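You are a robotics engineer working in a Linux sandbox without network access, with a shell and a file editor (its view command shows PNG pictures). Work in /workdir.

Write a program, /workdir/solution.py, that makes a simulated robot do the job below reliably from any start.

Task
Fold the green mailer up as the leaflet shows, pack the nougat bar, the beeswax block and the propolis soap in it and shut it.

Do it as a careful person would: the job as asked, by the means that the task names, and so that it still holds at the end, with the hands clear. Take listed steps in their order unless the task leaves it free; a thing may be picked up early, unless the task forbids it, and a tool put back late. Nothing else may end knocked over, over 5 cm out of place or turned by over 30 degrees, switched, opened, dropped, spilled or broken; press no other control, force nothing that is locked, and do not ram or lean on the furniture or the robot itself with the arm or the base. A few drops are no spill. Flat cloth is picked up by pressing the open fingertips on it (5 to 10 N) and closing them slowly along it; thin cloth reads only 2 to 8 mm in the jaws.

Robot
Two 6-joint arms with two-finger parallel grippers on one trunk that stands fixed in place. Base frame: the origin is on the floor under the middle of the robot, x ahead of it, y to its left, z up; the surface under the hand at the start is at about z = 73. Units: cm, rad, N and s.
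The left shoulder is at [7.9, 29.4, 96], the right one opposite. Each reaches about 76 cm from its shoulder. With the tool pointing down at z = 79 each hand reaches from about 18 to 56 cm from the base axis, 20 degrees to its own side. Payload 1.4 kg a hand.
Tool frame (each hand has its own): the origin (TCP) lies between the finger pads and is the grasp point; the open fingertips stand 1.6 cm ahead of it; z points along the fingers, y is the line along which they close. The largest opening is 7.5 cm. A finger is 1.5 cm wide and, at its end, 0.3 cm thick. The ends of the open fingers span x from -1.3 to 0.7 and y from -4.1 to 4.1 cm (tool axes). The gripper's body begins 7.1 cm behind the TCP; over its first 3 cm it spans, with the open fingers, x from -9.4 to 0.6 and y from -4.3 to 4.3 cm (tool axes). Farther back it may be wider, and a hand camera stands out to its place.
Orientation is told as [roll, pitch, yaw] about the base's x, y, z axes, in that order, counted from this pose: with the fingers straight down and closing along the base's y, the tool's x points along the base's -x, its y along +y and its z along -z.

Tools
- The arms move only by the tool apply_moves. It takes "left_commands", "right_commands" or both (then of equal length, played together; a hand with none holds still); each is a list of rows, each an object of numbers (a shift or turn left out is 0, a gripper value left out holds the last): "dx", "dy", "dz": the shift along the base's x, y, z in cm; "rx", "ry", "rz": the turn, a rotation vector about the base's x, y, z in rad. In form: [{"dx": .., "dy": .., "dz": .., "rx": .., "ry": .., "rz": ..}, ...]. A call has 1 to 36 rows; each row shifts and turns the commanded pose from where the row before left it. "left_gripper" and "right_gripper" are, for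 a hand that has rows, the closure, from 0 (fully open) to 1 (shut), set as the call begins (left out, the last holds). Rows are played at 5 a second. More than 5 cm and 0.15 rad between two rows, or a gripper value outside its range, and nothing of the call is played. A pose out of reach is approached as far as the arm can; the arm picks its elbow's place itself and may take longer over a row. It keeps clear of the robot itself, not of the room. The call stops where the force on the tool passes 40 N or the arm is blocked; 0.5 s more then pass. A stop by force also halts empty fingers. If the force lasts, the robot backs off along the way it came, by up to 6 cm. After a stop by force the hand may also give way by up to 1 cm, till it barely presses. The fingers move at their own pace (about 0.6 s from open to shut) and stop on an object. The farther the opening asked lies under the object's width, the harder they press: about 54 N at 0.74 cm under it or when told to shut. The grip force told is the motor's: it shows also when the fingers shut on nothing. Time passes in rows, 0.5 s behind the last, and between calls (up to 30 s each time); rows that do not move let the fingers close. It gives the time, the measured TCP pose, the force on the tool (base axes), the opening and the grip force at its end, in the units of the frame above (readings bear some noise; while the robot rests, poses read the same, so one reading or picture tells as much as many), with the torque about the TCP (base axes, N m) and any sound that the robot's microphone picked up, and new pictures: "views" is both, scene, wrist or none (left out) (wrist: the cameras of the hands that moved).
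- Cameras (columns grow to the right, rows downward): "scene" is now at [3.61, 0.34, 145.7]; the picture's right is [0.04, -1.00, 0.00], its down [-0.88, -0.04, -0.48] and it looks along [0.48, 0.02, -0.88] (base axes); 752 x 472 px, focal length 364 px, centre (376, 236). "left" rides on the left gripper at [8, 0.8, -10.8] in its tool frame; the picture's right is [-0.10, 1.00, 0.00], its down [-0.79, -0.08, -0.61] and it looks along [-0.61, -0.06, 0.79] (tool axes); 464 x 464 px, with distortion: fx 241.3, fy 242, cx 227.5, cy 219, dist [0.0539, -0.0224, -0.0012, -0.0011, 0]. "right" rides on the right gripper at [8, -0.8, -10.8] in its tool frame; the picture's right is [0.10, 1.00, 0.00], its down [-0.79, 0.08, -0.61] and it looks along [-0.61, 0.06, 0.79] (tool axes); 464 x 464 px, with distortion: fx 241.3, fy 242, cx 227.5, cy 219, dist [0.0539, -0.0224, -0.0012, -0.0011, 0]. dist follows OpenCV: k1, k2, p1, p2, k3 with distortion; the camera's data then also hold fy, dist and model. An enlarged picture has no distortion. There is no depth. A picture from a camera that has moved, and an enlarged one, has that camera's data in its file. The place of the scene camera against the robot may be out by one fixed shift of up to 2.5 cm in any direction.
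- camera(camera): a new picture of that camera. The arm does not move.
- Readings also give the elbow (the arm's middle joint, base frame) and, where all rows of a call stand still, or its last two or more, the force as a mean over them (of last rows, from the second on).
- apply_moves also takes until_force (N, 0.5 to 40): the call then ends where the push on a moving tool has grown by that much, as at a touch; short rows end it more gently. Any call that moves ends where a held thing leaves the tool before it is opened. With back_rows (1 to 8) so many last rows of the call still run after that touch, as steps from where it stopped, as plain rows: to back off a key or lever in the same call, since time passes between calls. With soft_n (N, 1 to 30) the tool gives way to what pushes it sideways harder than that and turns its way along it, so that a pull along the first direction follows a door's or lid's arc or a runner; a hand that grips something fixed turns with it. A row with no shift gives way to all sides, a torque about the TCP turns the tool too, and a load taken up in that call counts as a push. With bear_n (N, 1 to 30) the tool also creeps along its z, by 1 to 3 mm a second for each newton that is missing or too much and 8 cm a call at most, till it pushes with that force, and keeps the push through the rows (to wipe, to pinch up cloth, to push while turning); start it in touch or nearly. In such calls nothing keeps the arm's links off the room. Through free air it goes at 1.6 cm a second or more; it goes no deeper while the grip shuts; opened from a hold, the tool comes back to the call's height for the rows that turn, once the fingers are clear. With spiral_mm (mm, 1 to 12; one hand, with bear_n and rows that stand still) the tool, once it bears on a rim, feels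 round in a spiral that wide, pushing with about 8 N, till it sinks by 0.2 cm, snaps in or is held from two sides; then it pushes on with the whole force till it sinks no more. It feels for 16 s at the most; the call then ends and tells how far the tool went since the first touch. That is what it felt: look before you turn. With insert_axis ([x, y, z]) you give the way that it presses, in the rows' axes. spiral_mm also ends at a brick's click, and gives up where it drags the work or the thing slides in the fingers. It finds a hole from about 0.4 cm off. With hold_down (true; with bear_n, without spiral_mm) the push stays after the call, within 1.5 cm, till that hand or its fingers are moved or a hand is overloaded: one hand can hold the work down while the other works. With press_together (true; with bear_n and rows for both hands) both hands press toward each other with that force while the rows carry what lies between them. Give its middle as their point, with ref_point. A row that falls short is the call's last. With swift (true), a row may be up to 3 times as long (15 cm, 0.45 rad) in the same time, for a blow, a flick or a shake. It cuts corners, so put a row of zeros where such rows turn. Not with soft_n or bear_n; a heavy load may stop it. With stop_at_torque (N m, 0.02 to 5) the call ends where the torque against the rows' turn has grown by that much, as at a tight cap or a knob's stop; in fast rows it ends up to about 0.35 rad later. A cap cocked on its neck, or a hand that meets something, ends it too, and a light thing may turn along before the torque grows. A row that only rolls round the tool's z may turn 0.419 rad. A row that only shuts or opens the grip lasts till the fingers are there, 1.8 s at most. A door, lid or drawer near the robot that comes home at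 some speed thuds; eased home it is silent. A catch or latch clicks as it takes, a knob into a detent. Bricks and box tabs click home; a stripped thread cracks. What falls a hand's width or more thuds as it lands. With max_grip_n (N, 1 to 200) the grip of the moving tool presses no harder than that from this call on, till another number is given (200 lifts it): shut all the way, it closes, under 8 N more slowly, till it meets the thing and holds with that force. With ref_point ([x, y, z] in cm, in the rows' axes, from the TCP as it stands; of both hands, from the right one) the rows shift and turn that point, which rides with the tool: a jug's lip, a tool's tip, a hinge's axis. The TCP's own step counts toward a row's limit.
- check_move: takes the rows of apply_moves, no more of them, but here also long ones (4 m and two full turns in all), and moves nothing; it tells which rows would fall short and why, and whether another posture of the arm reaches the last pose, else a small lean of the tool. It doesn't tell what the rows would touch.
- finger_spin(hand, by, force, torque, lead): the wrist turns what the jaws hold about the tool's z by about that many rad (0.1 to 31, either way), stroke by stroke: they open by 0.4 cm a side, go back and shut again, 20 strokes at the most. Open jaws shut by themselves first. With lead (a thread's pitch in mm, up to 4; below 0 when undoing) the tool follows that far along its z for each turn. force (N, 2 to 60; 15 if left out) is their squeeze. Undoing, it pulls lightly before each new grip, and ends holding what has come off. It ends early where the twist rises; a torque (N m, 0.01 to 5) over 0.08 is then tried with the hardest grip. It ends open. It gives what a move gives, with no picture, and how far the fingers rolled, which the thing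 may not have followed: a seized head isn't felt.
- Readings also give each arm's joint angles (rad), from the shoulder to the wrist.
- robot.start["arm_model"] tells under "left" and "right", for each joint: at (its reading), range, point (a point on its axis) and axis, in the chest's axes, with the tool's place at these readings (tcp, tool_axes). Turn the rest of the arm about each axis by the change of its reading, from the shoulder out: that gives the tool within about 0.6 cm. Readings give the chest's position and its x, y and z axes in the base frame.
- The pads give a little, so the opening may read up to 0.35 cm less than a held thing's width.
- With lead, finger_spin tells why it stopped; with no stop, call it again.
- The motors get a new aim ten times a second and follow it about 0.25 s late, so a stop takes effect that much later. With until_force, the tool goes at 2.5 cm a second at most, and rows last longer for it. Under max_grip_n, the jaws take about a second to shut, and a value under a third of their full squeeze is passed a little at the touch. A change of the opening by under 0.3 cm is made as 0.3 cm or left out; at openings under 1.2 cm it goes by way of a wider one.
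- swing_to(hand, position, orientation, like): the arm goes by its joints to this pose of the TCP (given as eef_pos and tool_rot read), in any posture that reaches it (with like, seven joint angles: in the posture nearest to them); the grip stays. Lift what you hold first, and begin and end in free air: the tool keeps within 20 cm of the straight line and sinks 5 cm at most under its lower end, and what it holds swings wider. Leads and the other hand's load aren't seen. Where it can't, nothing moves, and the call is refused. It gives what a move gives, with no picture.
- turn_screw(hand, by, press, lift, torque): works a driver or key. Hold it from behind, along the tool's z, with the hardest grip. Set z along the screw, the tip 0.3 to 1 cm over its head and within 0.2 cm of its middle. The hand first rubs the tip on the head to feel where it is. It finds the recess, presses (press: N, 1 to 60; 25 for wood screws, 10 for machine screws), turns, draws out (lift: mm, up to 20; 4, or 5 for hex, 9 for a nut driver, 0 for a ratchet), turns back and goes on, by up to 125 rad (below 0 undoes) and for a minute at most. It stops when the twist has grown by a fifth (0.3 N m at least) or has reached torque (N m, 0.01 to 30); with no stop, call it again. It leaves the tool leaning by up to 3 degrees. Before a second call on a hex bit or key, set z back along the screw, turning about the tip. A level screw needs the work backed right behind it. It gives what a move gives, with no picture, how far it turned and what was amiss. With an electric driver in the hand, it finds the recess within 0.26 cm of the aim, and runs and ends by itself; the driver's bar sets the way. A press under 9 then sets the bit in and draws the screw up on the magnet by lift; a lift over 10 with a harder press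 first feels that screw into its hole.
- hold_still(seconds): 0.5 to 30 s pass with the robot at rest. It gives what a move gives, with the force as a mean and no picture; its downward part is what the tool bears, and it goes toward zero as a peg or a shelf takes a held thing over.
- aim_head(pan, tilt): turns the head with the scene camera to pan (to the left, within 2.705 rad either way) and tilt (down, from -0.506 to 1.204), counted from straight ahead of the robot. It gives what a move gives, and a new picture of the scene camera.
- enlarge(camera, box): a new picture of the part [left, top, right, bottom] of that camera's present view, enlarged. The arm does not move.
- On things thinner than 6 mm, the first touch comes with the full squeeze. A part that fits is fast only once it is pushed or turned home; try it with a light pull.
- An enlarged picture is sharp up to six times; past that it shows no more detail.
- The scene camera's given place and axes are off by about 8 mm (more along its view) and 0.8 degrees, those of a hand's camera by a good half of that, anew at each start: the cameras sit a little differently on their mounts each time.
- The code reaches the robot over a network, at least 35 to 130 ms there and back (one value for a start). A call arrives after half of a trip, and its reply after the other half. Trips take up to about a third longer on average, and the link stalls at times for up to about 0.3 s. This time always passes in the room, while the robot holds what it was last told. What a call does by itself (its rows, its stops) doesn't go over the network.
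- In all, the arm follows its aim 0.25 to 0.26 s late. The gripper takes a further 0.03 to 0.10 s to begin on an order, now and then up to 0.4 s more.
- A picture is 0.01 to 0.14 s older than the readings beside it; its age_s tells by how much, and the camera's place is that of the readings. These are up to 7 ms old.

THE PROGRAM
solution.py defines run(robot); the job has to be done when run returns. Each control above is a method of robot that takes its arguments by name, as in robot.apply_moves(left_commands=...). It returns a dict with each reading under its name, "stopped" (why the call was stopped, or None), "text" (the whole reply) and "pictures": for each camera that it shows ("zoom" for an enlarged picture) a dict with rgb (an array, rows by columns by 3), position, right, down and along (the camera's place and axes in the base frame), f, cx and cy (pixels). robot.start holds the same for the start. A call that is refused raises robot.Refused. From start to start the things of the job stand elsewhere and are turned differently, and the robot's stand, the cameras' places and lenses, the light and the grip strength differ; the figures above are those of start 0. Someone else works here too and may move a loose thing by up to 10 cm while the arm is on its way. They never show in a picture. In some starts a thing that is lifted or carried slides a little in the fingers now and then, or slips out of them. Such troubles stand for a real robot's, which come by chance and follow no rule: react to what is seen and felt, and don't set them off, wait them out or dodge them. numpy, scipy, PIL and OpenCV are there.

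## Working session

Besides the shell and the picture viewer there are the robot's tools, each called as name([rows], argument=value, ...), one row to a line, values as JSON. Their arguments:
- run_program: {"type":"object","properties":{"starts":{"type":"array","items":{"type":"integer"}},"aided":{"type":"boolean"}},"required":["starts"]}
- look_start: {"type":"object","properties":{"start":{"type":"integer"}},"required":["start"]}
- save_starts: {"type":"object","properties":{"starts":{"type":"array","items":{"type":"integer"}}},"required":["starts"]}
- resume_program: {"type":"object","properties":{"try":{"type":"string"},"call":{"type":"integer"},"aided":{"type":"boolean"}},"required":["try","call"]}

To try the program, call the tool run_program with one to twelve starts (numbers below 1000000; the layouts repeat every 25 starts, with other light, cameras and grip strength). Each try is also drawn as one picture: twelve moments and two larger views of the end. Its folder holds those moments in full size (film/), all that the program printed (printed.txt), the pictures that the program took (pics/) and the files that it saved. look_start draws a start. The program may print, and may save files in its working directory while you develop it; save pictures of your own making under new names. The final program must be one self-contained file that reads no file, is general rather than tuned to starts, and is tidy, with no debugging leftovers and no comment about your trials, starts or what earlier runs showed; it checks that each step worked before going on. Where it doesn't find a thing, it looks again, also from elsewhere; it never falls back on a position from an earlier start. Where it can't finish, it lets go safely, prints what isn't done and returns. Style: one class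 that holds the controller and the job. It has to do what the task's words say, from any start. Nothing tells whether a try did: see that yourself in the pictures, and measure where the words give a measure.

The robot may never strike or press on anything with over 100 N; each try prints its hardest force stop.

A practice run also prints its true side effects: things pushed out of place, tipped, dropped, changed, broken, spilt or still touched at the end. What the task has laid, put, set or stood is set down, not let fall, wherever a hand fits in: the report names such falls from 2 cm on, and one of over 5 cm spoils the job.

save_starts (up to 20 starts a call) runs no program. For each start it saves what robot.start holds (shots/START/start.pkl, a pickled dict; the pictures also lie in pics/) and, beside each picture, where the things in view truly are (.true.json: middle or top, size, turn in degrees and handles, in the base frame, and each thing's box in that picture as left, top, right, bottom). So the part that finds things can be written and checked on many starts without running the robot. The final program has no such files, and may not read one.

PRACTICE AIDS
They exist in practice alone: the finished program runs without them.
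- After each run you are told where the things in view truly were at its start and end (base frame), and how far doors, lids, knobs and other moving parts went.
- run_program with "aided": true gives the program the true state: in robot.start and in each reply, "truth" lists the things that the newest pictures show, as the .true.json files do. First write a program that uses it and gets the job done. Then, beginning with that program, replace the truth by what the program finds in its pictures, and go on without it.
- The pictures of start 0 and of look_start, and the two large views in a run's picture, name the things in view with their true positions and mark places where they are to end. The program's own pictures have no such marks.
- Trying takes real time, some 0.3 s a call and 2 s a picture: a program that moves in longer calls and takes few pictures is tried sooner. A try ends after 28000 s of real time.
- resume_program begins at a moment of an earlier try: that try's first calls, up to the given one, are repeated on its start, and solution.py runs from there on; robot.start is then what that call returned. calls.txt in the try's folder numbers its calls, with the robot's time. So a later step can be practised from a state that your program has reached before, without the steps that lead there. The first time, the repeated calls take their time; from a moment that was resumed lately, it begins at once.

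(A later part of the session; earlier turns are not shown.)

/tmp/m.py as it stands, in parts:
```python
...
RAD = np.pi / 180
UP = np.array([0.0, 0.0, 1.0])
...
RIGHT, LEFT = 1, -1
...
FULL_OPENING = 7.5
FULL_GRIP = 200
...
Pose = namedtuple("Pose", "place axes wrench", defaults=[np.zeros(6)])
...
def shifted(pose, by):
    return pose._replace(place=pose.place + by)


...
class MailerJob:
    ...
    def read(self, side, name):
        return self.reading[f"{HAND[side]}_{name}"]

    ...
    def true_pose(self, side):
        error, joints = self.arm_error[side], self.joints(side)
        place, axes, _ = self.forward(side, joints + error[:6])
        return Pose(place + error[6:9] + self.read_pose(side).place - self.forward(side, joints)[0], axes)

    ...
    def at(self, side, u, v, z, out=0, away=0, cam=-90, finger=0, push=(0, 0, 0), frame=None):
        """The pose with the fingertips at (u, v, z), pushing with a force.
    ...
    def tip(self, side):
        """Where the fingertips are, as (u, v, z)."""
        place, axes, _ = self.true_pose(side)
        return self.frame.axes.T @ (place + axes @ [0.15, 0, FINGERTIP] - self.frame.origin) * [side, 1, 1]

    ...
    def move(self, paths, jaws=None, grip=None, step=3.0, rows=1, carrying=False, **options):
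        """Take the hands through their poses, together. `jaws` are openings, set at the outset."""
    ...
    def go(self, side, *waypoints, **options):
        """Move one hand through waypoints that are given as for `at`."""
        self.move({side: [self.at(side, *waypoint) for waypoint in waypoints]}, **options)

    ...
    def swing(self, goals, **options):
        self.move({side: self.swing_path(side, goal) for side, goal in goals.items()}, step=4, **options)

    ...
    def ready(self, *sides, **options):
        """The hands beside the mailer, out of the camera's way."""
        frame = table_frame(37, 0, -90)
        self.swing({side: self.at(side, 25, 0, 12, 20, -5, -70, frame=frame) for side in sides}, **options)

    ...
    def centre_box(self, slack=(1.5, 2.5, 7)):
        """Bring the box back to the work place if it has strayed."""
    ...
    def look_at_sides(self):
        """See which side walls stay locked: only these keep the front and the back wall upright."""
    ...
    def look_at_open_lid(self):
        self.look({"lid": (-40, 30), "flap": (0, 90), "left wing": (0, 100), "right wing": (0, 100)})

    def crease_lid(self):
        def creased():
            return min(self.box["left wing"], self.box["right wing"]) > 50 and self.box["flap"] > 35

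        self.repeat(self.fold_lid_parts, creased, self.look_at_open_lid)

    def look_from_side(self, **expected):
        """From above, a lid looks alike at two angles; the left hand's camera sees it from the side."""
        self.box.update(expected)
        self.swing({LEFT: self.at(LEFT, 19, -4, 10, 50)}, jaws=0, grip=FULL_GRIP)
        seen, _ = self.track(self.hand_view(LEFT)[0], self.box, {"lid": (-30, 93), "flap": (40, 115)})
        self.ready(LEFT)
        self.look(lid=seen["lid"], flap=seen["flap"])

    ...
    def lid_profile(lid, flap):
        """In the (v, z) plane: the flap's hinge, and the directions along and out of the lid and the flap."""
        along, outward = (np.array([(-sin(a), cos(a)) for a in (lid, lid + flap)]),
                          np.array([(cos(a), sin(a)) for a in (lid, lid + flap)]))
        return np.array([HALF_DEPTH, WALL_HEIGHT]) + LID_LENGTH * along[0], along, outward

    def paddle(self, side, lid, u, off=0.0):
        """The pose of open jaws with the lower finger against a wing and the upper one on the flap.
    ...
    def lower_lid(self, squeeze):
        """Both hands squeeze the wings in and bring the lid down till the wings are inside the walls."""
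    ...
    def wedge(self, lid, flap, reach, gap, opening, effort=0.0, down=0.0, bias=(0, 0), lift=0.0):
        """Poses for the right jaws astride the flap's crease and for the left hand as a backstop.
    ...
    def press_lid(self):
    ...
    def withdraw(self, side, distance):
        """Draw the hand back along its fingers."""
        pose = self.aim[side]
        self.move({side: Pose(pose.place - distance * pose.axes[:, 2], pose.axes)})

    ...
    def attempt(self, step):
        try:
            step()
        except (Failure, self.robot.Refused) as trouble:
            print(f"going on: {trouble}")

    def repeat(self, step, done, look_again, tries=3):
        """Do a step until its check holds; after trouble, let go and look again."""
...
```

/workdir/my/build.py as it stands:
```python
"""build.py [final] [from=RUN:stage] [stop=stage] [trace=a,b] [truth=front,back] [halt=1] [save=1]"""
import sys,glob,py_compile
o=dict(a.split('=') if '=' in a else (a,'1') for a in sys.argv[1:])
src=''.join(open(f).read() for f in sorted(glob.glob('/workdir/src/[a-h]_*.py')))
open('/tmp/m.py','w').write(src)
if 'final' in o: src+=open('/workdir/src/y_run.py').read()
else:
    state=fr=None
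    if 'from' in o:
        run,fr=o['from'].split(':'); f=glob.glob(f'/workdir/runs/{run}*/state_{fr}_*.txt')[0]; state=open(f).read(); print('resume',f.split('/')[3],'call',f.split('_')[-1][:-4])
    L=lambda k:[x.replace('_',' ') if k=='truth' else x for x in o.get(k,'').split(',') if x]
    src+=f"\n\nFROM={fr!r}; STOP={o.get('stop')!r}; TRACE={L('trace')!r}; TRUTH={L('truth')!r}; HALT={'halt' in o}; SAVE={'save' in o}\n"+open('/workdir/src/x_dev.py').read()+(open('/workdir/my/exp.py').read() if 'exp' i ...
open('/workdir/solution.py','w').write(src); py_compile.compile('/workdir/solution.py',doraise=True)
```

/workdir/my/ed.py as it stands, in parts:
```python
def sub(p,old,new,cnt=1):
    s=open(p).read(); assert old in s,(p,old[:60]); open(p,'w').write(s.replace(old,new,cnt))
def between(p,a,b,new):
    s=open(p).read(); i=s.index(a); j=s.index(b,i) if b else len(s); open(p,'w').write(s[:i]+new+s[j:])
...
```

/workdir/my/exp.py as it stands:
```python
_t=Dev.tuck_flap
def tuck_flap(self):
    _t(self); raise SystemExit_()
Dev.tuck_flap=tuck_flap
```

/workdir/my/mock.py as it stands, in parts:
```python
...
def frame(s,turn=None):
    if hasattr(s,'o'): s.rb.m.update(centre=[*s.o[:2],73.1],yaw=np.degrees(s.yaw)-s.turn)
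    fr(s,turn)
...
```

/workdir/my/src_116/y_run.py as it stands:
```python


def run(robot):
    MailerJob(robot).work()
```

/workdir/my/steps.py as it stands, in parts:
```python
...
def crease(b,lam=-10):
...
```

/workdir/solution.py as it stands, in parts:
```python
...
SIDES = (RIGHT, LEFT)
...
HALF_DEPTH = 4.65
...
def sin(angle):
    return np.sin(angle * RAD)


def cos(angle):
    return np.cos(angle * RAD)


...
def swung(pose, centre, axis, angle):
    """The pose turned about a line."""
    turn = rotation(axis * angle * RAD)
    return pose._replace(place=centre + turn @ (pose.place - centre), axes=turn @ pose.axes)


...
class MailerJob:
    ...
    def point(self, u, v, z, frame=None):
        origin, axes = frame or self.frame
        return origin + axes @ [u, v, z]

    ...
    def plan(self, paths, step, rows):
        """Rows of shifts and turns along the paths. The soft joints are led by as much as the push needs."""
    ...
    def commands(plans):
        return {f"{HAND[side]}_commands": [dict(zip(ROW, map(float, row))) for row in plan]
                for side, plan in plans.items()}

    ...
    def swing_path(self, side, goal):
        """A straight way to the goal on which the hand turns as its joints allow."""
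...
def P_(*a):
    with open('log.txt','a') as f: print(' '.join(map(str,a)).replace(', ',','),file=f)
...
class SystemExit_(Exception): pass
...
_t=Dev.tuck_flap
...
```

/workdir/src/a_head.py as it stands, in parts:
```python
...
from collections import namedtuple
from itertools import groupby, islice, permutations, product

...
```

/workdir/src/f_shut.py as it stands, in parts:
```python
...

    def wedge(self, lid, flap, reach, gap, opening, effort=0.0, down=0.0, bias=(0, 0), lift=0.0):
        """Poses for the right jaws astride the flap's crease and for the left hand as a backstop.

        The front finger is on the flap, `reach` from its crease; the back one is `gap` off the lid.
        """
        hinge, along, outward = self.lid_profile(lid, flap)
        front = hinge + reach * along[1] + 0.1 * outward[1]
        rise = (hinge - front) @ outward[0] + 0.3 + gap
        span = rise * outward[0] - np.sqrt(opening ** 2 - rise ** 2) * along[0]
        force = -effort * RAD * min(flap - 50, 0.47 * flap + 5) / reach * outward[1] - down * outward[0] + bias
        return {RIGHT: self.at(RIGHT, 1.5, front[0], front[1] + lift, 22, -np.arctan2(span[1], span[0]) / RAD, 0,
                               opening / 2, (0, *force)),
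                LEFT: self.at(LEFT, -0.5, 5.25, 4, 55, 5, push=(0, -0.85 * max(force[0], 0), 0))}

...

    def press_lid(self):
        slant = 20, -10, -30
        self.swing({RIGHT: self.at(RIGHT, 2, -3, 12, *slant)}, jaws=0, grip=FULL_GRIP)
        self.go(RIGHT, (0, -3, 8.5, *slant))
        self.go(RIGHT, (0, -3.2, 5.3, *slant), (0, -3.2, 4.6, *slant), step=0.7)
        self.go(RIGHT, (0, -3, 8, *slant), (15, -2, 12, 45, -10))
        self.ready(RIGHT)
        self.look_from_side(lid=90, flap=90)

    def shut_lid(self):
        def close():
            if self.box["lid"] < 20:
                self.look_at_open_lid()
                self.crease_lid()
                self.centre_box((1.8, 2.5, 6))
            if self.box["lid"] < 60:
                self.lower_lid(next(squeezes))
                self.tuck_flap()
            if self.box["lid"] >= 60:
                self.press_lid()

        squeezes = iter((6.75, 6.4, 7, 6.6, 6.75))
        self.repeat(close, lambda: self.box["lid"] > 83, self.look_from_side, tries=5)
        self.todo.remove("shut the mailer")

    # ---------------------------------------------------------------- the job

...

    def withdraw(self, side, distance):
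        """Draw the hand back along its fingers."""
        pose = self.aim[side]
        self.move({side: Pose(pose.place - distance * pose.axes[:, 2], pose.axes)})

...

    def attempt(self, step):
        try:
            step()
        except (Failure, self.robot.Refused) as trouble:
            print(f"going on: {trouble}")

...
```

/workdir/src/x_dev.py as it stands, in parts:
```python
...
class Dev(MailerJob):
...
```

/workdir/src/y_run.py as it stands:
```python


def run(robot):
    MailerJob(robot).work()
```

```bash
cd /workdir && cat my/ed.py && python - <<'EOF'
exec(open('my/ed.py').read())
s=open(F).read()
a=s.index('    def wedge(self'); b=s.index('    def press_lid(self')
new='''    def wedge(self, lid, flap, reach=2.9, gap=0.0, opening=4.4, effort=17.0, down=2.0, bias=0.0):
        """The pose of the right jaws astride the flap's crease.

        The front finger is on the flap, `reach` from its crease; the back one is `gap` off the lid.
        """
        hinge, along, outward = self.lid_profile(lid, flap)
        front = hinge + reach * along[1] + 0.1 * outward[1]
        rise = (hinge - front) @ outward[0] + 0.3 + gap
        span = rise * outward[0] - np.sqrt(opening ** 2 - rise ** 2) * along[0]
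        force = -effort * RAD * min(flap - 50, 0.47 * flap + 5) / reach * outward[1] - down * outward[0] + [bias, 0]
        return self.at(RIGHT, 1.5, *front, 22, -np.arctan2(span[1], span[0]) / RAD, 0, opening / 2, (0, *force))

    def backstop(self, force=0.0, v=5.25):
        """The pose of the left fingers behind the back wall."""
        return self.at(LEFT, -0.5, v, 4, 55, 5, push=(0, -force, 0))

    def straddle_flap(self, lid, flap):
        above = shifted(self.wedge(lid, flap, 3.1, 1.3, 5.4, 0, 0), UP * 3.5)
        self.move({RIGHT: [self.at(RIGHT, 10, -3, 15, 28, -5, -10), above]}, jaws=5.4)
        self.move({RIGHT: self.wedge(lid, flap + 4, 3.1, 1.3, 5.4, down=1)}, step=1)

    def take_over_lid(self):
        """The right jaws take the lid from the left ones, which are then free."""
        lid = np.clip(self.box["lid"], 30, 45)
        self.straddle_flap(lid, 72)
        self.move({RIGHT: [self.wedge(*angles) for angles in np.linspace((lid + 2, 78), (47, 82), 3)],
                   LEFT: [self.paddle(LEFT, angle, u) for angle, u in ((42, 7), (45, 7), (49, 7.3))]},
                  jaws={RIGHT: 4.4}, step=0.5)
        self.move({LEFT: [self.paddle(LEFT, 49, 8, 1), self.paddle(LEFT, 49, 14, 2), self.at(LEFT, 13, 7, 8, 55)]})

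    def catch_lid(self):
        """Take a lid that stands half shut with its flap outside, and raise it if it is too low."""
        if self.box["lid"] > 55:
            hinge, along, _ = self.lid_profile(self.box["lid"], self.box["flap"])
            v = min(hinge[0] + 3.2 * along[1, 0], -6.2)
            self.swing({RIGHT: self.at(RIGHT, 13, v, 5, 60)}, jaws=0, grip=FULL_GRIP)
            self.go(RIGHT, (10, v, 2, 60), (3, v, 2, 60), (3, -5.6, 10.2, 60), (11, -5.6, 10.2, 60), step=1.5)
            self.ready(RIGHT)
            self.look_from_side(lid=50)
        self.swing({RIGHT: self.at(RIGHT, 15, -3, 15, 28, -5, -40), LEFT: self.at(LEFT, 13, 7, 8, 55)})
        lid, flap = self.box["lid"], max(self.box["flap"], 52)
        self.straddle_flap(lid, flap)
        self.move({RIGHT: [self.wedge(*angles) for angles in np.linspace((lid, flap + 8), (47, 82), 3)]},
                  jaws=4.4, step=0.5)

    def tuck_flap(self):
        """Bend the flap far in while the lid is still high, then take both down behind the front wall."""
        self.move({LEFT: [self.at(LEFT, 9, 7.5, 5, 55, 5), self.backstop(v=6.5)]}, jaws=0)
        self.move({LEFT: self.backstop()}, step=1)
        bias, lift, brace = 0.0, 0.0, 0.0
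        for stage in ((47, 84, 2.9, 0.2, 4.4), (48, 94, 2.9, 0.1, 4.4), (50, 105, 2.9, 0, 4.4, 17, 2.5),
                      (51, 117, 2.9, -0.2, 3.7, 17, 3.5), (55, 120, 2.9, -0.3, 3.7, 17, 4.5),
                      (61, 118, 2.9, -0.5, 3.7, 17, 4.5), (67, 114, 2.7, -0.6, 3.7, 15, 4.5),
                      (73, 107, 2.2, -0.6, 3.7, 10, 4.5), (79, 97, 1.7, -0.6, 3.7, 3, 4)):
            pose = self.wedge(*stage, bias=bias)
            push = max(pose.wrench[:3] @ self.frame.axes[:, 1], 0)
            self.move({RIGHT: shifted(pose, UP * lift), LEFT: self.backstop(0.85 * push + brace)},
                      jaws={RIGHT: stage[4]}, rows=4)
            _, ahead, high = self.frame.axes.T @ (self.true_pose(RIGHT).place - pose.place)
            bias, lift = bias - 2 * ahead, np.clip(lift - 0.7 * high, -0.4, 0.8)
            brace += 1.5 * self.frame.axes[:, 1] @ (self.true_pose(LEFT).place - self.backstop().place)
        self.move({RIGHT: self.at(RIGHT, 1.5, -6, 7, 22, -18, 0, 3), LEFT: self.backstop(v=6.5)},
                  jaws={RIGHT: 6}, step=1)
        self.move({RIGHT: self.at(RIGHT, 2, -6.5, 11, 22, -18, 0, 3), LEFT: self.at(LEFT, 14, 7, 8, 55)})
        self.move({RIGHT: self.at(RIGHT, 15, -2, 14, 45, -10, -30), LEFT: self.at(LEFT, 20, 2, 12, 40)})
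        self.look_from_side(lid=76, flap=98)

'''
s=s[:a]+new+s[b:]
a=s.index('    def shut_lid(self'); b=s.index('    # ---------------------------------------------------------------- the job')
s=s[:a]+'''    def flap_is_in(self):
        return self.box["lid"] > 62 and self.box["lid"] + self.box["flap"] > 160

    def shut_lid(self):
        def close():
            if self.box["lid"] < 20:
                self.look_at_open_lid()
                self.crease_lid()
                self.centre_box((1.8, 2.5, 6))
            if self.box["lid"] < 40:
                self.lower_lid(next(squeezes))
                self.take_over_lid()
                self.tuck_flap()
            elif not self.flap_is_in():
                self.catch_lid()
                self.tuck_flap()
            if self.flap_is_in():
                self.press_lid()

        squeezes = iter((6.75, 6.4, 7, 6.6, 6.75))
        self.repeat(close, lambda: self.box["lid"] > 83 and self.flap_is_in(), self.look_from_side, tries=5)
        self.todo.remove("shut the mailer")

'''+s[b:]
open(F,'w').write(s)
EOF
python my/build.py from=135_start106:shut_lid trace=tuck_flap,take_over_lid truth=lid,flap halt
```

```text
def sub(p,old,new,cnt=1):
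    s=open(p).read(); assert old in s,(p,old[:60]); open(p,'w').write(s.replace(old,new,cnt))
def between(p,a,b,new):
    s=open(p).read(); i=s.index(a); j=s.index(b,i) if b else len(s); open(p,'w').write(s[:i]+new+s[j:])
A,B,C,D,E,F,X=[f'/workdir/src/{n}.py' for n in ('a_head','b_motion','c_vision','d_goods','e_fold','f_shut','x_dev')]
resume 135_start106 call 449
```

resume_program(try="135_start106", call=449, aided=true)

```text
start 106: the program ran to its end; ended at 731 s after 58 calls; force stops 0; side effects: none; picture: runs/138_start106/film.png
truly, at the start (base frame, cm): green mailer middle [30.5, -4.7, 73.1], turned 51.0 degrees; nougat bar middle [28.1, 25.8, 73.8], turned 100.0 degrees; green mailer inside top [30.2, -4.5, 73.3], turned 51.0 degrees; beeswax block middle [52.2, 7.9, 73.8], turned -28.0 degrees; propolis soap middle [43.9, -29.2, 73.9], turned -72.0 degrees; green mailer left front ear middle [29.5, -16.8, 73.1], turned to -0.0 degrees (shut 90.0, open 0.0); green mailer front wall middle [35.9, -9.2, 73.1], turned to 0.0 degrees (shut 90.0, open 0.0); green mailer left outer wall middle [23.7, -13.1, 73.1], turned to -0.0 degrees (shut 90.0, open 0.0); green mailer right back ear middle [31.5, 7.3, 73.1], turned to 0.0 degrees (shut 90.0, open 0.0); green mailer right lid wing middle [25.3, 11.0, 73.1], turned to 0.0 degrees (shut 90.0, open 0.0); green mailer left wall top middle [22.0, -15.2, 73.1], turned to 0.0 degrees (shut 90.0, open 0.0); green mailer left inner wall middle [20.3, -17.2, 73.1], turned to 0.0 degrees (shut 90.0, open 0.0); green mailer right wall top middle [39.1, 5.7, 73.1], turned to -0.0 degrees (shut 90.0, open 0.0); green mailer right inner wall middle [40.7, 7.7, 73.1], turned to -0.0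 degrees (shut 90.0, open 0.0); green mailer right outer wall middle [37.3, 3.6, 73.1], turned to -0.0 degrees (shut 90.0, open 0.0); green mailer lid middle [19.7, 4.1, 73.1], turned to -0.0 degrees (shut 90.0, open 0.0)
truly, at the end (base frame, cm): green mailer middle [39.9, -0.8, 73.1], turned -89.0 degrees; green mailer right wall top middle [40.1, -8.9, 78.0], turned to 80.8 degrees (shut 90.0, open 0.0); green mailer right outer wall middle [40.1, -9.2, 75.6], turned to 89.5 degrees (shut 90.0, open 0.0); green mailer right front ear middle [37.4, -8.9, 75.4], turned to 89.4 degrees (shut 90.0, open 0.0); green mailer left wall top middle [39.7, 7.2, 78.0], turned to 84.1 degrees (shut 90.0, open 0.0); green mailer right inner wall middle [40.1, -8.5, 75.7], turned to 98.3 degrees (shut 90.0, open 0.0); green mailer right lid wing middle [40.1, -8.1, 76.0], turned to 88.7 degrees (shut 90.0, open 0.0); green mailer left outer wall middle [39.7, 7.5, 75.6], turned to 89.4 degrees (shut 90.0, open 0.0); green mailer left front ear middle [36.9, 7.1, 75.4], turned to 89.3 degrees (shut 90.0, open 0.0); green mailer left inner wall middle [39.7, 6.8, 75.7], turned to 95.0 degrees (shut 90.0, open 0.0); green mailer left lid wing middle [39.7, 6.4, 76.0], turned to 88.6 degrees (shut 90.0, open 0.0); green mailer lid middle [39.9, -0.8, 77.7], turned to 91.5 degrees (shut 90.0, open 0.0); green mailer front wall middle [35.2, -1.0, 75.5], turned to 89.0 degrees (shut 90.0, open 0.0); green mailer tuck flap middle [35.5, -1.0, 75.4], turned to 87.9 degrees (shut 90.0, open 0.0); green mailer back wall middle [44.5, -0.7, 75.6], turned to 91.4 degrees (shut 90.0, open 0.0); leaflet middle [69.3, -19.0, 86.3], turned -88.0 degrees
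truly, parts that move: green mailer left front ear turns from 90 (shut) to 0 (open) degrees: -0 at the start, -0 to 89.3 on the way, 89.3 at the end; green mailer front wall turns from 90 (shut) to 0 (open) degrees: 0 at the start, 0 to 89.5 on the way, 89 at the end; green mailer left outer wall turns from 90 (shut) to 0 (open) degrees: -0 at the start, -0 to 89.4 on the way, 89.4 at the end; green mailer right back ear turns from 90 (shut) to 0 (open) degrees: 0 at the start, 0 to 0 on the way, 0 at the end; green mailer right lid wing turns from 90 (shut) to 0 (open) degrees: 0 at the start, 0 to 103.1 on the way, 88.7 at the end; green mailer left wall top turns from 90 (shut) to 0 (open) degrees: 0 at the start, 0 to 84.1 on the way, 84.1 at the end; green mailer left inner wall turns from 90 (shut) to 0 (open) degrees: 0 at the start, 0 to 95 on the way, 95 at the end; green mailer right wall top turns from 90 (shut) to 0 (open) degrees: -0 at the start, -0 to 80.8 on the way, 80.8 at the end
```

```bash
cd /workdir && cut -c1-200 runs/138_start106/log.txt | head -40
```

```text
== shut_lid call 449 t 0
 L450 close:1751 [40.1,-0.0,-87.8] 0.84 d[-0.2,0.5,1.2] L=-11 T=50/51 Lw=68/67 Rt(90/81) Ri(90/98) Rw=69/68
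 L453 lower_lid:1659 [40.1,-0.0,-87.8] 0.84 d[-0.2,0.5,1.2] Rt(90/81) Ri(90/98)
 L457 lower_lid:1665 [40.1,-0.3,-88.0] 0.78 d[-0.1,0.3,1.0] L=32/37 Rt(90/81)
  461 take_over_lid:1694 r[1.6,-2.3,8.9] e[0.1,-0.2,-0.5] F[-3,3,2] w4.4 l[5.3,-2.4,8.5] e[-0.2,0.2,-0.2] F[-1,2,-1] w5.6 L=55 T=72
  463 take_over_lid:1697 l[12.8,7.2,7.9] e[-0.2,0.3,-0.1] F[-1,-4,1] w5.6 L=55 T=72
  465 tuck_flap:1716 l[-0.6,6.7,4.1] e[-0.1,0.2,0.1] F[1,-3,2] w0.0 L=55 T=72
  467 tuck_flap:1717 l[-0.7,5.5,3.9] e[-0.2,0.3,-0.2] F[-1,5,-1] w0.0 L=55 T=72
  469 tuck_flap:1725 r[1.6,-2.4,8.9] e[0.1,-0.4,-0.6] F[-1,0,2] w4.4 l[-0.8,5.5,3.9] e[-0.3,0.3,-0.1] F[-1,4,-1] w0.0 L=56 T=71
  471 tuck_flap:1725 r[1.8,-2.0,8.9] e[0.2,-0.3,-0.5] F[2,-5,1] w4.4 l[-0.9,5.5,3.9] e[-0.4,0.3,-0.1] F[0,8,-1] w0.0 L=55 T=76
  473 tuck_flap:1725 r[1.8,-1.3,8.4] e[0.2,0.0,-0.4] F[2,-7,3] w4.4 l[-0.9,5.3,3.9] e[-0.4,0.1,-0.1] F[1,-1,2] w0.0 L=55 T=97
  475 tuck_flap:1725 r[1.7,-1.5,8.0] e[0.2,-0.2,-0.5] F[-1,-3,4] w3.8 l[-0.9,5.3,3.9] e[-0.4,0.1,-0.1] F[-1,8,-1] w0.0 L=57 T=106
  477 tuck_flap:1725 r[1.7,-1.4,7.5] e[0.2,-0.2,-0.4] F[-1,-3,4] w3.8 l[-0.9,5.3,3.9] e[-0.4,0.1,-0.1] F[0,3,0] w0.0 L=60 T=111
  479 tuck_flap:1725 r[1.7,-1.4,6.8] e[0.2,0.1,-0.4] F[-2,0,4] w3.8 l[-1.0,5.3,3.9] e[-0.5,0.1,-0.1] F[-1,7,0] w0.0 L=66 T=115
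  481 tuck_flap:1725 r[1.7,-1.6,6.4] e[0.2,0.3,-0.2] F[-1,-3,5] w3.8 l[-1.0,5.3,3.9] e[-0.5,0.1,-0.1] F[0,7,0] w0.0 L=69 T=115
  483 tuck_flap:1725 r[1.7,-1.8,6.0] e[0.2,0.4,-0.1] F[1,-6,8] w3.8 l[-0.9,5.3,4.0] e[-0.4,0.1,-0.1] F[0,5,-1] w0.0 L=73 T=114
  485 tuck_flap:1725 r[1.6,-2.1,5.4] e[0.1,0.5,-0.1] F[0,-1,8] w3.9 l[-0.8,5.5,3.9] e[-0.3,0.3,-0.1] F[0,6,-2] w0.0 L=80 T=110
  487 tuck_flap:1730 r[1.5,-3.3,7.4] e[-0.0,-0.1,-0.5] F[-2,3,-1] w6.0 l[-0.8,6.7,4.1] e[-0.3,0.2,0.0] F[0,-6,1] w0.0 L=67 T=101
  489 tuck_flap:1732 r[1.8,-3.6,11.5] e[-0.2,0.0,-0.4] F[1,1,-2] w6.0 l[13.8,7.2,7.7] e[-0.3,0.3,-0.3] F[0,1,-1] w0.0 L=67 T=101
  493 tuck_flap:1733 r[14.9,-1.9,13.7] e[-0.1,0.1,-0.3] F[1,-2,0] w6.0 l[19.6,2.2,12.0] e[-0.4,0.3,-0.0] F[2,5,-2] w0.0 L=67 T=101
 L497 look_from_side:1632 [39.7,-0.3,-87.7] 0.98 d[-0.2,0.5,1.3] Rt(90/81) Ri(90/98)
  side d[-0.2,0.5,1.3] L=68/67 T=99/101 Rt(90/81) Ri(90/98)
 L506 look_from_side:1632 [39.7,-0.4,-87.8] 0.98 d[-0.2,0.4,1.2] Rt(90/81) Ri(90/98)
  side d[-0.2,0.4,1.2] L=88/92 T=84/88 Rt(90/81) Ri(90/98)
END 506 730.2 0
F=89 L=92 T=88 Lfe=89 Lo=89 Lt=84 Li=95 Lw=89 Rfe=89 Ro=90 Rt=81 Ri=98 Rw=89
```

```bash
cd /workdir && python - <<'EOF'
exec(open('my/ed.py').read())
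sub(F,'''        self.move({RIGHT: self.at(RIGHT, 1.5, -6, 7, 22, -18, 0, 3), LEFT: self.backstop(v=6.5)},
                  jaws={RIGHT: 6}, step=1)
        self.move({RIGHT: self.at(RIGHT, 2, -6.5, 11, 22, -18, 0, 3), LEFT: self.at(LEFT, 14, 7, 8, 55)})
''','''        # The front finger leaves the flap, and the back one takes the lid the rest of the way.
        self.move({RIGHT: [self.at(RIGHT, 1.5, v, z, 22, -12, 0, 3) for v, z in ((-6.4, 5.1), (-7, 3.7))],
                   LEFT: self.backstop(v=6.5)}, jaws={RIGHT: 6}, rows=3)
        self.move({RIGHT: self.at(RIGHT, 2, -7.5, 11, 22, -12, 0, 3), LEFT: self.at(LEFT, 14, 7, 8, 55)})
''')
sub(F,'self.look_from_side(lid=76, flap=98)','self.look_from_side(lid=85, flap=90)')
EOF
cat > my/exp.py <<'EOF'
_w=Dev.wedge; _t=Dev.tuck_flap; BAD=[0,True]
def wedge(self,*a,**k):
    return shifted(_w(self,*a,**k),-self.frame.axes[:,1]*BAD[0])
def tuck_flap(self):
    BAD[0]=1.9*BAD[1]; BAD[1]=False; _t(self); BAD[0]=0
Dev.wedge=wedge; Dev.tuck_flap=tuck_flap
EOF
python my/build.py from=135_start106:shut_lid trace=tuck_flap,catch_lid,straddle_flap truth=lid,flap halt exp
```

```text
resume 135_start106 call 449
```

resume_program(try="135_start106", call=449, aided=true)

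```text
start 106: the program ran to its end; ended at 766 s after 100 calls; force stops 0; side effects: none; picture: runs/139_start106/film.png
truly, at the start (base frame, cm): green mailer middle [30.5, -4.7, 73.1], turned 51.0 degrees; nougat bar middle [28.1, 25.8, 73.8], turned 100.0 degrees; green mailer inside top [30.2, -4.5, 73.3], turned 51.0 degrees; beeswax block middle [52.2, 7.9, 73.8], turned -28.0 degrees; propolis soap middle [43.9, -29.2, 73.9], turned -72.0 degrees; green mailer left front ear middle [29.5, -16.8, 73.1], turned to -0.0 degrees (shut 90.0, open 0.0); green mailer front wall middle [35.9, -9.2, 73.1], turned to 0.0 degrees (shut 90.0, open 0.0); green mailer left outer wall middle [23.7, -13.1, 73.1], turned to -0.0 degrees (shut 90.0, open 0.0); green mailer right back ear middle [31.5, 7.3, 73.1], turned to 0.0 degrees (shut 90.0, open 0.0); green mailer right lid wing middle [25.3, 11.0, 73.1], turned to 0.0 degrees (shut 90.0, open 0.0); green mailer left wall top middle [22.0, -15.2, 73.1], turned to 0.0 degrees (shut 90.0, open 0.0); green mailer left inner wall middle [20.3, -17.2, 73.1], turned to 0.0 degrees (shut 90.0, open 0.0); green mailer right wall top middle [39.1, 5.7, 73.1], turned to -0.0 degrees (shut 90.0, open 0.0); green mailer right inner wall middle [40.7, 7.7, 73.1], turned to -0.0 degrees (shut 90.0, open 0.0); green mailer right outer wall middle [37.3, 3.6, 73.1], turned to -0.0 degrees (shut 90.0, open 0.0); green mailer lid middle [19.7, 4.1, 73.1], turned to -0.0 degrees (shut 90.0, open 0.0)
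truly, at the end (base frame, cm): green mailer middle [39.5, -0.8, 73.1], turned -84.0 degrees; green mailer right wall top middle [40.3, -8.7, 78.0], turned to 80.8 degrees (shut 90.0, open 0.0); green mailer left wall top middle [38.7, 7.2, 78.0], turned to 84.1 degrees (shut 90.0, open 0.0); green mailer right front ear middle [37.6, -9.0, 75.4], turned to 89.4 degrees (shut 90.0, open 0.0); green mailer right outer wall middle [40.3, -9.1, 75.6], turned to 89.5 degrees (shut 90.0, open 0.0); green mailer right inner wall middle [40.3, -8.4, 75.7], turned to 98.3 degrees (shut 90.0, open 0.0); green mailer left outer wall middle [38.7, 7.6, 75.6], turned to 89.4 degrees (shut 90.0, open 0.0); green mailer right lid wing middle [40.3, -8.0, 76.0], turned to 88.6 degrees (shut 90.0, open 0.0); green mailer left inner wall middle [38.7, 6.8, 75.7], turned to 95.0 degrees (shut 90.0, open 0.0); green mailer left front ear middle [36.0, 6.9, 75.4], turned to 89.3 degrees (shut 90.0, open 0.0); green mailer left lid wing middle [38.8, 6.5, 76.0], turned to 88.6 degrees (shut 90.0, open 0.0); green mailer lid middle [39.5, -0.8, 77.7], turned to 91.5 degrees (shut 90.0, open 0.0); green mailer front wall middle [34.8, -1.2, 75.5], turned to 89.1 degrees (shut 90.0, open 0.0); green mailer tuck flap middle [35.1, -1.2, 75.4], turned to 87.9 degrees (shut 90.0, open 0.0); green mailer back wall middle [44.1, -0.3, 75.6], turned to 91.4 degrees (shut 90.0, open 0.0); leaflet middle [69.3, -19.0, 86.3], turned -88.0 degrees
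truly, parts that move: green mailer left front ear turns from 90 (shut) to 0 (open) degrees: -0 at the start, -0 to 89.4 on the way, 89.3 at the end; green mailer front wall turns from 90 (shut) to 0 (open) degrees: 0 at the start, 0 to 90.1 on the way, 89.1 at the end; green mailer left outer wall turns from 90 (shut) to 0 (open) degrees: -0 at the start, -0 to 89.4 on the way, 89.4 at the end; green mailer right back ear turns from 90 (shut) to 0 (open) degrees: 0 at the start, 0 to 0 on the way, 0 at the end; green mailer right lid wing turns from 90 (shut) to 0 (open) degrees: 0 at the start, 0 to 102 on the way, 88.6 at the end; green mailer left wall top turns from 90 (shut) to 0 (open) degrees: 0 at the start, 0 to 84.1 on the way, 84.1 at the end; green mailer left inner wall turns from 90 (shut) to 0 (open) degrees: 0 at the start, 0 to 95 on the way, 95 at the end; green mailer right wall top turns from 90 (shut) to 0 (open) degrees: -0 at the start, -0 to 80.8 on the way, 80.8 at the end
```

```bash
cd /workdir && sed -E 's/ e\[[^]]*\] F\[[^]]*\] w[0-9.]+//g; s/ R[ti]\([^)]*\)//g; s/tuck_flap:/t/' runs/139_start106/log.txt | cut -c1-120 | tail -n +8| head -60
```

```text
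  469 t1717 l[-0.7,5.6,3.9] L=55 T=73
  471 t1725 r[1.5,-3.6,9.1] l[-0.8,5.4,4.0] L=54 T=63
  473 t1725 r[1.7,-3.4,9.0] l[-0.9,5.4,3.9] L=54 T=63
  475 t1725 r[1.6,-3.0,8.3] l[-0.9,5.3,4.0] L=58 T=69
  477 t1725 r[1.6,-3.1,8.0] l[-0.9,5.3,4.0] L=62 T=72
  479 t1725 r[1.6,-3.2,7.5] l[-1.0,5.3,4.0] L=65 T=69
  481 t1725 r[1.6,-3.4,6.8] l[-1.0,5.3,4.0] L=72 T=66
  483 t1725 r[1.5,-3.5,6.2] l[-1.0,5.3,4.0] L=76 T=64
  485 t1725 r[1.5,-3.7,5.9] l[-0.9,5.3,4.0] L=78 T=59
  487 t1725 r[1.5,-4.6,5.2] l[-0.8,4.9,3.9] L=84 T=48
  489 t1731 r[1.3,-3.8,4.6] l[-0.9,6.7,4.1] L=86 T=42
  491 t1733 r[1.9,-4.5,11.3] l[13.7,7.1,7.7] L=52 T=46
  495 t1734 r[15.0,-2.0,13.8] l[19.5,2.2,11.9] L=52 T=46
 L499 look_from_side:1632 [40.0,-0.2,-86.9] 0.98 d[-0.1,0.6,1.1]
  side d[-0.1,0.6,1.1] L=53/52 T=47/46
  501 catch_lid:1708 r[14.9,-3.1,14.9] l[12.7,7.2,8.0] L=52 T=46
  503 straddle_flap:1687 r[1.5,-3.1,13.4] L=52 T=46
  505 straddle_flap:1688 r[1.6,-3.4,9.6] L=55 T=54
  507 catch_lid:1711 r[1.7,-2.4,9.0] L=57 T=56
  509 t1716 l[-0.8,6.6,4.1] L=57 T=56
  511 t1717 l[-0.8,6.0,4.0] L=57 T=57
  513 t1725 r[1.8,-2.5,8.9] l[-0.8,5.9,4.0] L=58 T=60
  515 t1725 r[1.9,-2.0,9.0] l[-0.8,5.5,4.0] L=58 T=67
  517 t1725 r[2.0,-1.5,8.5] l[-0.8,5.3,4.0] L=57 T=86
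  519 t1725 r[2.0,-1.7,7.9] l[-0.9,5.2,4.0] L=60 T=98
  521 t1725 r[2.0,-1.6,7.5] l[-0.9,5.2,4.1] L=62 T=104
  523 t1725 r[2.0,-1.7,6.9] l[-1.0,5.1,4.1] L=67 T=106
  525 t1725 r[2.0,-1.8,6.3] l[-0.9,5.2,4.0] L=72 T=106
  527 t1725 r[2.0,-2.0,5.9] l[-0.9,5.1,4.0] L=76 T=104
  529 t1725 r[2.0,-2.2,5.4] l[-0.8,5.3,3.9] L=82 T=98
  531 t1731 r[1.4,-3.5,4.5] l[-0.8,6.7,4.1] L=89 T=90
  533 t1733 r[1.9,-4.5,11.3] l[13.8,7.2,7.9] L=89 T=90
  535 t1734 r[15.0,-2.0,13.9] l[19.7,2.2,12.0] L=89 T=90
 L539 look_from_side:1632 [39.3,-0.4,-83.6] 0.98 d[-0.2,0.4,0.4]
  side d[-0.2,0.4,0.4] L=87/89 T=86/90
 L548 look_from_side:1632 [39.3,-0.3,-83.6] 0.98 d[-0.2,0.5,0.4]
  side d[-0.2,0.5,0.4] L=89/92 T=84/88
END 548 765.4 0
F=89 L=92 T=88 Lfe=89 Lo=89 Lt=84 Li=95 Lw=89 Rfe=89 Ro=90 Rt=81 Ri=98 Rw=89
```

```bash
cd /workdir && d=runs/135_start120; grep " cal " $d/log.txt | tail -1 | cut -c1-200; awk '/== lock_sides/{f=1} f' $d/log.txt | cut -c1-330 | head -16; for r in 101 102 104 106 110; do grep " cal " runs/135_start$r/log.txt | tail -1 | cut -c1-120; done
```

```text
 cal 11 1.5s [-1.5,-0.5,-0.3,3.4,-2.3,2.5] [-0.1,-1.2,1.0,-0.8,-1.1,2.3] touch [0.07,0.12,0.07,0.1,0.07,0.11]
== lock_sides call 279 t 424.0
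 L284 take_front_wall:1261 [40.4,0.2,271.3] 0.99 d[-0.2,-0.0,0.3] t1
  WALLS 297 rolled F=82.7 B=59.5 Rt=72.5 t 0
 L301 square_walls:1406 [40.4,0.4,273.2] 0.99 d[-0.3,-0.1,0.2] F=84/82 B=55/60
  STOP 305 right_wall:1393 None ['row 1 (row 1: the arm would meet the other arm; short by 0.6 cm and 0.035 rad)']
  STOP 306 right_wall:1393 None ['row 1 (row 1: the arm would meet the other arm; short by 2.2 cm and 0.105 rad)']
  STOP 307 right_wall:1393 None ['row 1 (row 1: the arm would meet the other arm; short by 2.3 cm and 0.105 rad)']
  WALLS 310 righted F=74.5 B=83.0 Rt=66.2 t 0
  STOP 312 leave_wall:1374 None ['row 2 (row 2: the arm would meet the other arm; short by 0.3 cm and 0.017 rad)']
  STOP 315 withdraw:1750 None ['row 1 (row 1: the arm would meet the other arm; short by 2.8 cm and 0.0 rad)']
  STOP 316 withdraw:1750 None ['row 1 (row 1: the arm would meet the other arm; short by 2.9 cm and 0.017 rad)']
  STOP 317 withdraw:1750 None ['row 1 (row 1: the arm would meet the other arm; short by 2.9 cm and 0.017 rad)']
 LET GO 317 Failure('a hand did not get where it should')
  STOP 319 withdraw:1750 None ['row 1 (row 1: the arm would meet the other arm; short by 2.3 cm and 0.0 rad)']
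  STOP 320 withdraw:1750 None ['row 1 (row 1: the arm would meet the other arm; short by 2.3 cm and 0.0 rad)']
  STOP 321 withdraw:1750 None ['row 1 (row 1: the arm would meet the other arm; short by 2.4 cm and 0.0 rad)']
 cal 11 1.4s [-0.2,-1.3,1.6,1.1,-0.3,-0.7] [-0.2,-0.4,0.4,2.8,0.9,1.3] touch [0.12,0.1,0.05,0.12]
 cal 11 1.3s [0.5,-0.9,0.9,-0.7,1.0,-3.5] [-0.8,-0.3,0.6,4.1,-0.4,-1.7] touch [0.1,0.08,0.11,0.07]
 cal 11 1.9s [-0.2,-0.7,0.6,-4.0,-0.4,4.2] [-0.8,-0.9,0.6,-0.8,-0.3,-1.3] touch [0.09,0.07,0.04,0.12,0.09,0.14]
 cal 11 1.6s [0.2,-0.1,-0.3,0.5,-0.8,0.7] [-0.7,-1.1,1.4,0.1,0.5,1.1] touch [0.06,0.22,0.09,0.12,0.14,0.03]
 cal 11 1.8s [0.3,-0.8,0.8,0.2,1.4,-0.9] [-0.4,-0.5,0.5,-1.1,0.4,2.3] touch [0.12,0.09,0.14,0.06,0.05,0.21]
```

```bash
cd /workdir && sed -n 1391,1394p runs/135_start120/solution.py | cut -c1-140; cat > my/exp.py <<'EOF'
def margin(self,R,L):
    out=self.frame.axes[:,0]
    paths={RIGHT:[*self.swing_path(RIGHT,R),R,R],LEFT:[*self.swing_path(LEFT,shifted(L,-out*6)),shifted(L,-out*6),shifted(L,out*6)]}
    plans={side:[np.sum(list(same),axis=0) for _,same in groupby(plan,key=id)] for side,plan in self.plan(paths,1e3,1).items()}
    t=self.robot.check_move(**self.commands(plans))['text']
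    m=re.findall(r'row (\d+): ([^;]*); short by ([\d.]+)',t)
    if not m: return '>6'
    return f"{6-float(m[-1][2]):.1f}"+('' if 'other arm' in m[-1][1] and int(m[0][0])>=5 else '?'+m[0][0]+m[0][1][:25])
def ear(self,end,wall,extra=0,turn=5,force=0,out=0):
    side=LEFT
    crease=self.frame.axes@[0,end*cos(wall),sin(wall)]
    p=self.at(side,8,end*(HALF_DEPTH+1.6*cos(wall)-3*sin(wall)),0.15+1.6*sin(wall)+3*cos(wall),out,end*(84-wall)-28+extra,push=(0,0,-force))
    return swung(p,self.point(side*8,end*HALF_DEPTH,0),crease,-side*end*turn)
def lock_sides(self):
    keep=dict(self.arm_error)
    for cal in (0,1):
        self.arm_error={d:keep[d]*cal for d in SIDES}
        P=lambda away=-22,out=0: self.at(RIGHT,7.95,0,1.7,out,away)
        P_('cal',cal,'pinch-pinch',[margin(self,P(),self.at(LEFT,7.95,0,1.7,0,a)) for a in (-22,-32,-42,-52)],'out',[margin(self,P(-22,o),self.at(LEFT,7.95,0,1.7,0,-22)) for o in (-15,5,10)])
        for end,wall in ((1,60),(1,82),(1,99),(-1,75),(-1,90),(-1,99)):
            P_(end,wall,'turn0/5',[margin(self,P(),ear(self,end,wall,0,t)) for t in (0,5)],'extra',[margin(self,P(),ear(self,end,wall,e)) for e in (-10,-20)],'R away',[margin(self,P(a),ear(self,end,wall)) for a in (-35,-50)])
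    raise SystemExit_()
Dev.lock_sides=lock_sides
EOF
python my/build.py from=135_start120:lock_sides halt exp
```

```text
        self.go(side, (8.1, *grip), jaws=0, rows=4)
        self.move({side: turned_in(82, 8)}, rows=3)
        self.attempt(lambda: self.move({side: [turned_in(90, 12), turned_in(99, 13)]}, rows=3))
        at_stop = self.true_pose(side)._replace(wrench=turned_in(90, 5).wrench)
resume 135_start120 call 279
```

resume_program(try="135_start120", call=279, aided=false)

```text
start 120: the program ran to its end; ended at 437 s after 86 calls; force stops 0; side effects: none; picture: runs/140_start120/film.png
truly, at the start (base frame, cm): green mailer middle [34.7, -4.5, 73.1], turned 108.0 degrees; nougat bar middle [33.4, 24.3, 73.8], turned -1.0 degrees; green mailer inside top [34.3, -4.6, 73.3], turned 108.0 degrees; beeswax block middle [20.4, 16.8, 73.8], turned 143.0 degrees; propolis soap middle [41.5, -29.5, 73.9], turned -54.0 degrees; green mailer right wall top middle [30.5, 8.3, 73.1], turned to 0.0 degrees (shut 90.0, open 0.0); green mailer right inner wall middle [29.7, 10.8, 73.1], turned to 0.0 degrees (shut 90.0, open 0.0); green mailer left outer wall middle [38.0, -14.7, 73.1], turned to -0.0 degrees (shut 90.0, open 0.0); green mailer left wall top middle [38.9, -17.3, 73.1], turned to -0.0 degrees (shut 90.0, open 0.0); green mailer right outer wall middle [31.3, 5.7, 73.1], turned to -0.0 degrees (shut 90.0, open 0.0); green mailer left back ear middle [31.2, -16.1, 73.1], turned to 0.0 degrees (shut 90.0, open 0.0); green mailer left inner wall middle [39.7, -19.9, 73.1], turned to -0.0 degrees (shut 90.0, open 0.0); green mailer right front ear middle [38.1, 7.1, 73.1], turned to -0.0 degrees (shut 90.0, open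 0.0); green mailer left front ear middle [44.4, -11.8, 73.1], turned to -0.0 degrees (shut 90.0, open 0.0); green mailer right back ear middle [25.0, 2.8, 73.1], turned to 0.0 degrees (shut 90.0, open 0.0); green mailer back wall middle [28.0, -6.7, 73.1], turned to -0.0 degrees (shut 90.0, open 0.0)
truly, at the end (base frame, cm): green mailer middle [40.6, 0.4, 73.1], turned -88.0 degrees; nougat bar middle [40.4, 37.1, 73.8], turned -14.0 degrees; green mailer inside top [41.0, 0.4, 73.3], turned -88.0 degrees; beeswax block middle [40.2, 48.7, 73.8], turned 166.0 degrees; propolis soap middle [40.7, -36.5, 73.9], turned 15.0 degrees; green mailer left inner wall middle [40.1, 14.6, 78.2], turned to 1.4 degrees (shut 90.0, open 0.0); green mailer right inner wall middle [41.0, -13.8, 78.4], turned to 1.4 degrees (shut 90.0, open 0.0); green mailer left wall top middle [40.2, 12.7, 76.5], turned to 1.4 degrees (shut 90.0, open 0.0); green mailer right wall top middle [40.9, -11.8, 76.5], turned to 1.4 degrees (shut 90.0, open 0.0); green mailer left outer wall middle [40.3, 10.6, 74.7], turned to 39.8 degrees (shut 90.0, open 0.0); green mailer right outer wall middle [40.9, -9.8, 74.7], turned to 40.9 degrees (shut 90.0, open 0.0); green mailer left front ear middle [36.8, 8.8, 75.9], turned to 72.7 degrees (shut 90.0, open 0.0); green mailer right front ear middle [37.3, -8.1, 75.9], turned to 77.4 degrees (shut 90.0, open 0.0); green mailer left back ear middle [44.6, 9.2, 76.0], turned to 68.0 degrees (shut 90.0, open 0.0); green mailer right back ear middle [45.2, -8.4, 76.0], turned to 62.3 degrees (shut 90.0, open 0.0); green mailer left lid wing middle [50.7, 9.6, 80.4], turned to 0.0 degrees (shut 90.0, open 0.0)
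truly, parts that move: green mailer right wall top turns from 90 (shut) to 0 (open) degrees: 0 at the start, 0 to 8.5 on the way, 1.4 at the end; green mailer right inner wall turns from 90 (shut) to 0 (open) degrees: 0 at the start, 0 to 7.3 on the way, 1.4 at the end; green mailer left outer wall turns from 90 (shut) to 0 (open) degrees: -0 at the start, -0 to 85.4 on the way, 39.8 at the end; green mailer left wall top turns from 90 (shut) to 0 (open) degrees: -0 at the start, -0 to 8.8 on the way, 1.4 at the end; green mailer right outer wall turns from 90 (shut) to 0 (open) degrees: -0 at the start, -0 to 87.5 on the way, 40.9 at the end; green mailer left back ear turns from 90 (shut) to 0 (open) degrees: 0 at the start, -6.5 to 134.3 on the way, 68 at the end; green mailer left inner wall turns from 90 (shut) to 0 (open) degrees: -0 at the start, -0 to 7.6 on the way, 1.4 at the end; green mailer right front ear turns from 90 (shut) to 0 (open) degrees: -0 at the start, -7 to 152.8 on the way, 77.4 at the end
```

```bash
cd /workdir && cat runs/140_start120/log.txt | tr -d "'" | cut -c1-220
```

```text
== lock_sides call 279 t 0
cal 0 pinch-pinch [0.5,2.8,4.6,>6] out [-3.8,2.6,4.5]
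1 60 turn0/5 [>6,5.5] extra [3.6,0.6] R away [>6,>6]
1 82 turn0/5 [0.9,0.0] extra [1.2,3.3] R away [2.6,>6]
1 99 turn0/5 [4.6,3.6] extra [5.4,>6] R away [0.7,1.5]
-1 75 turn0/5 [4.5,4.5] extra [>6,>6] R away [2.2,1.8]
-1 90 turn0/5 [1.5,1.5] extra [4.2,>6] R away [1.6,>6]
-1 99 turn0/5 [1.0,1.0] extra [1.9,4.7] R away [4.0,>6]
cal 1 pinch-pinch [-0.8,0.0,2.6,4.6] out [-4.9,0.5,2.4]
1 60 turn0/5 [>6,5.0] extra [2.3,-0.4] R away [>6,>6]
1 82 turn0/5 [-0.3,-1.1] extra [-1.5,0.9] R away [2.2,>6]
1 99 turn0/5 [2.0,1.1] extra [2.9,>6] R away [-1.5,1.2]
-1 75 turn0/5 [2.4,2.4] extra [4.8,>6] R away [-0.5,0.9]
-1 90 turn0/5 [-1.0,-1.0] extra [1.5,3.6] R away [0.9,5.0]
-1 99 turn0/5 [0.1,0.1] extra [-0.5,1.9] R away [3.3,>6]
END 365 0 5
```

```bash
cd /workdir && python - <<'EOF'
exec(open('my/ed.py').read())
between(F,'    def withdraw(self','    def attempt(self','''    def withdraw(self, side, distance, spread=0):
        """Draw the hand back along its fingers, first leaning it by `spread` away from the other arm."""
        place, axes, _ = self.aim[side]
        leaned = swung(Pose(place, axes), place, np.array([1.0, 0, 0]), side * spread)
        self.move({side: [leaned] * bool(spread) + [shifted(leaned, -distance * axes[:, 2])]})

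    def let_go(self):
        """Set down what is held, open the jaws and take both hands up and aside."""
        if self.held:
            self.attempt(self.put_back)
            self.held = None
        for side in SIDES:
            self.aim[side] = self.true_pose(side)
            self.attempt(partial(self.set_jaws, side, min(FULL_OPENING, self.read(side, "width") + 3)))
        for side in sorted(SIDES, key=lambda side: -self.tip(side)[2]):
            self.attempt(partial(self.withdraw, side, np.clip(11 - self.tip(side)[2], 0.1, 9), 7))
            self.attempt(partial(self.ready, side))

''')
sub(A,'from itertools','from functools import partial\nfrom itertools')
EOF
cat > my/exp.py <<'EOF'
_l=MailerJob.let_go
def let_go(self):
    P_(' LET GO',self.robot.n,repr(sys.exc_info()[1])); _l(self); self.look_at_sides(); raise SystemExit_()
Dev.let_go=let_go
EOF
python my/build.py from=135_start120:lock_sides exp
```

```text
resume 135_start120 call 279
```

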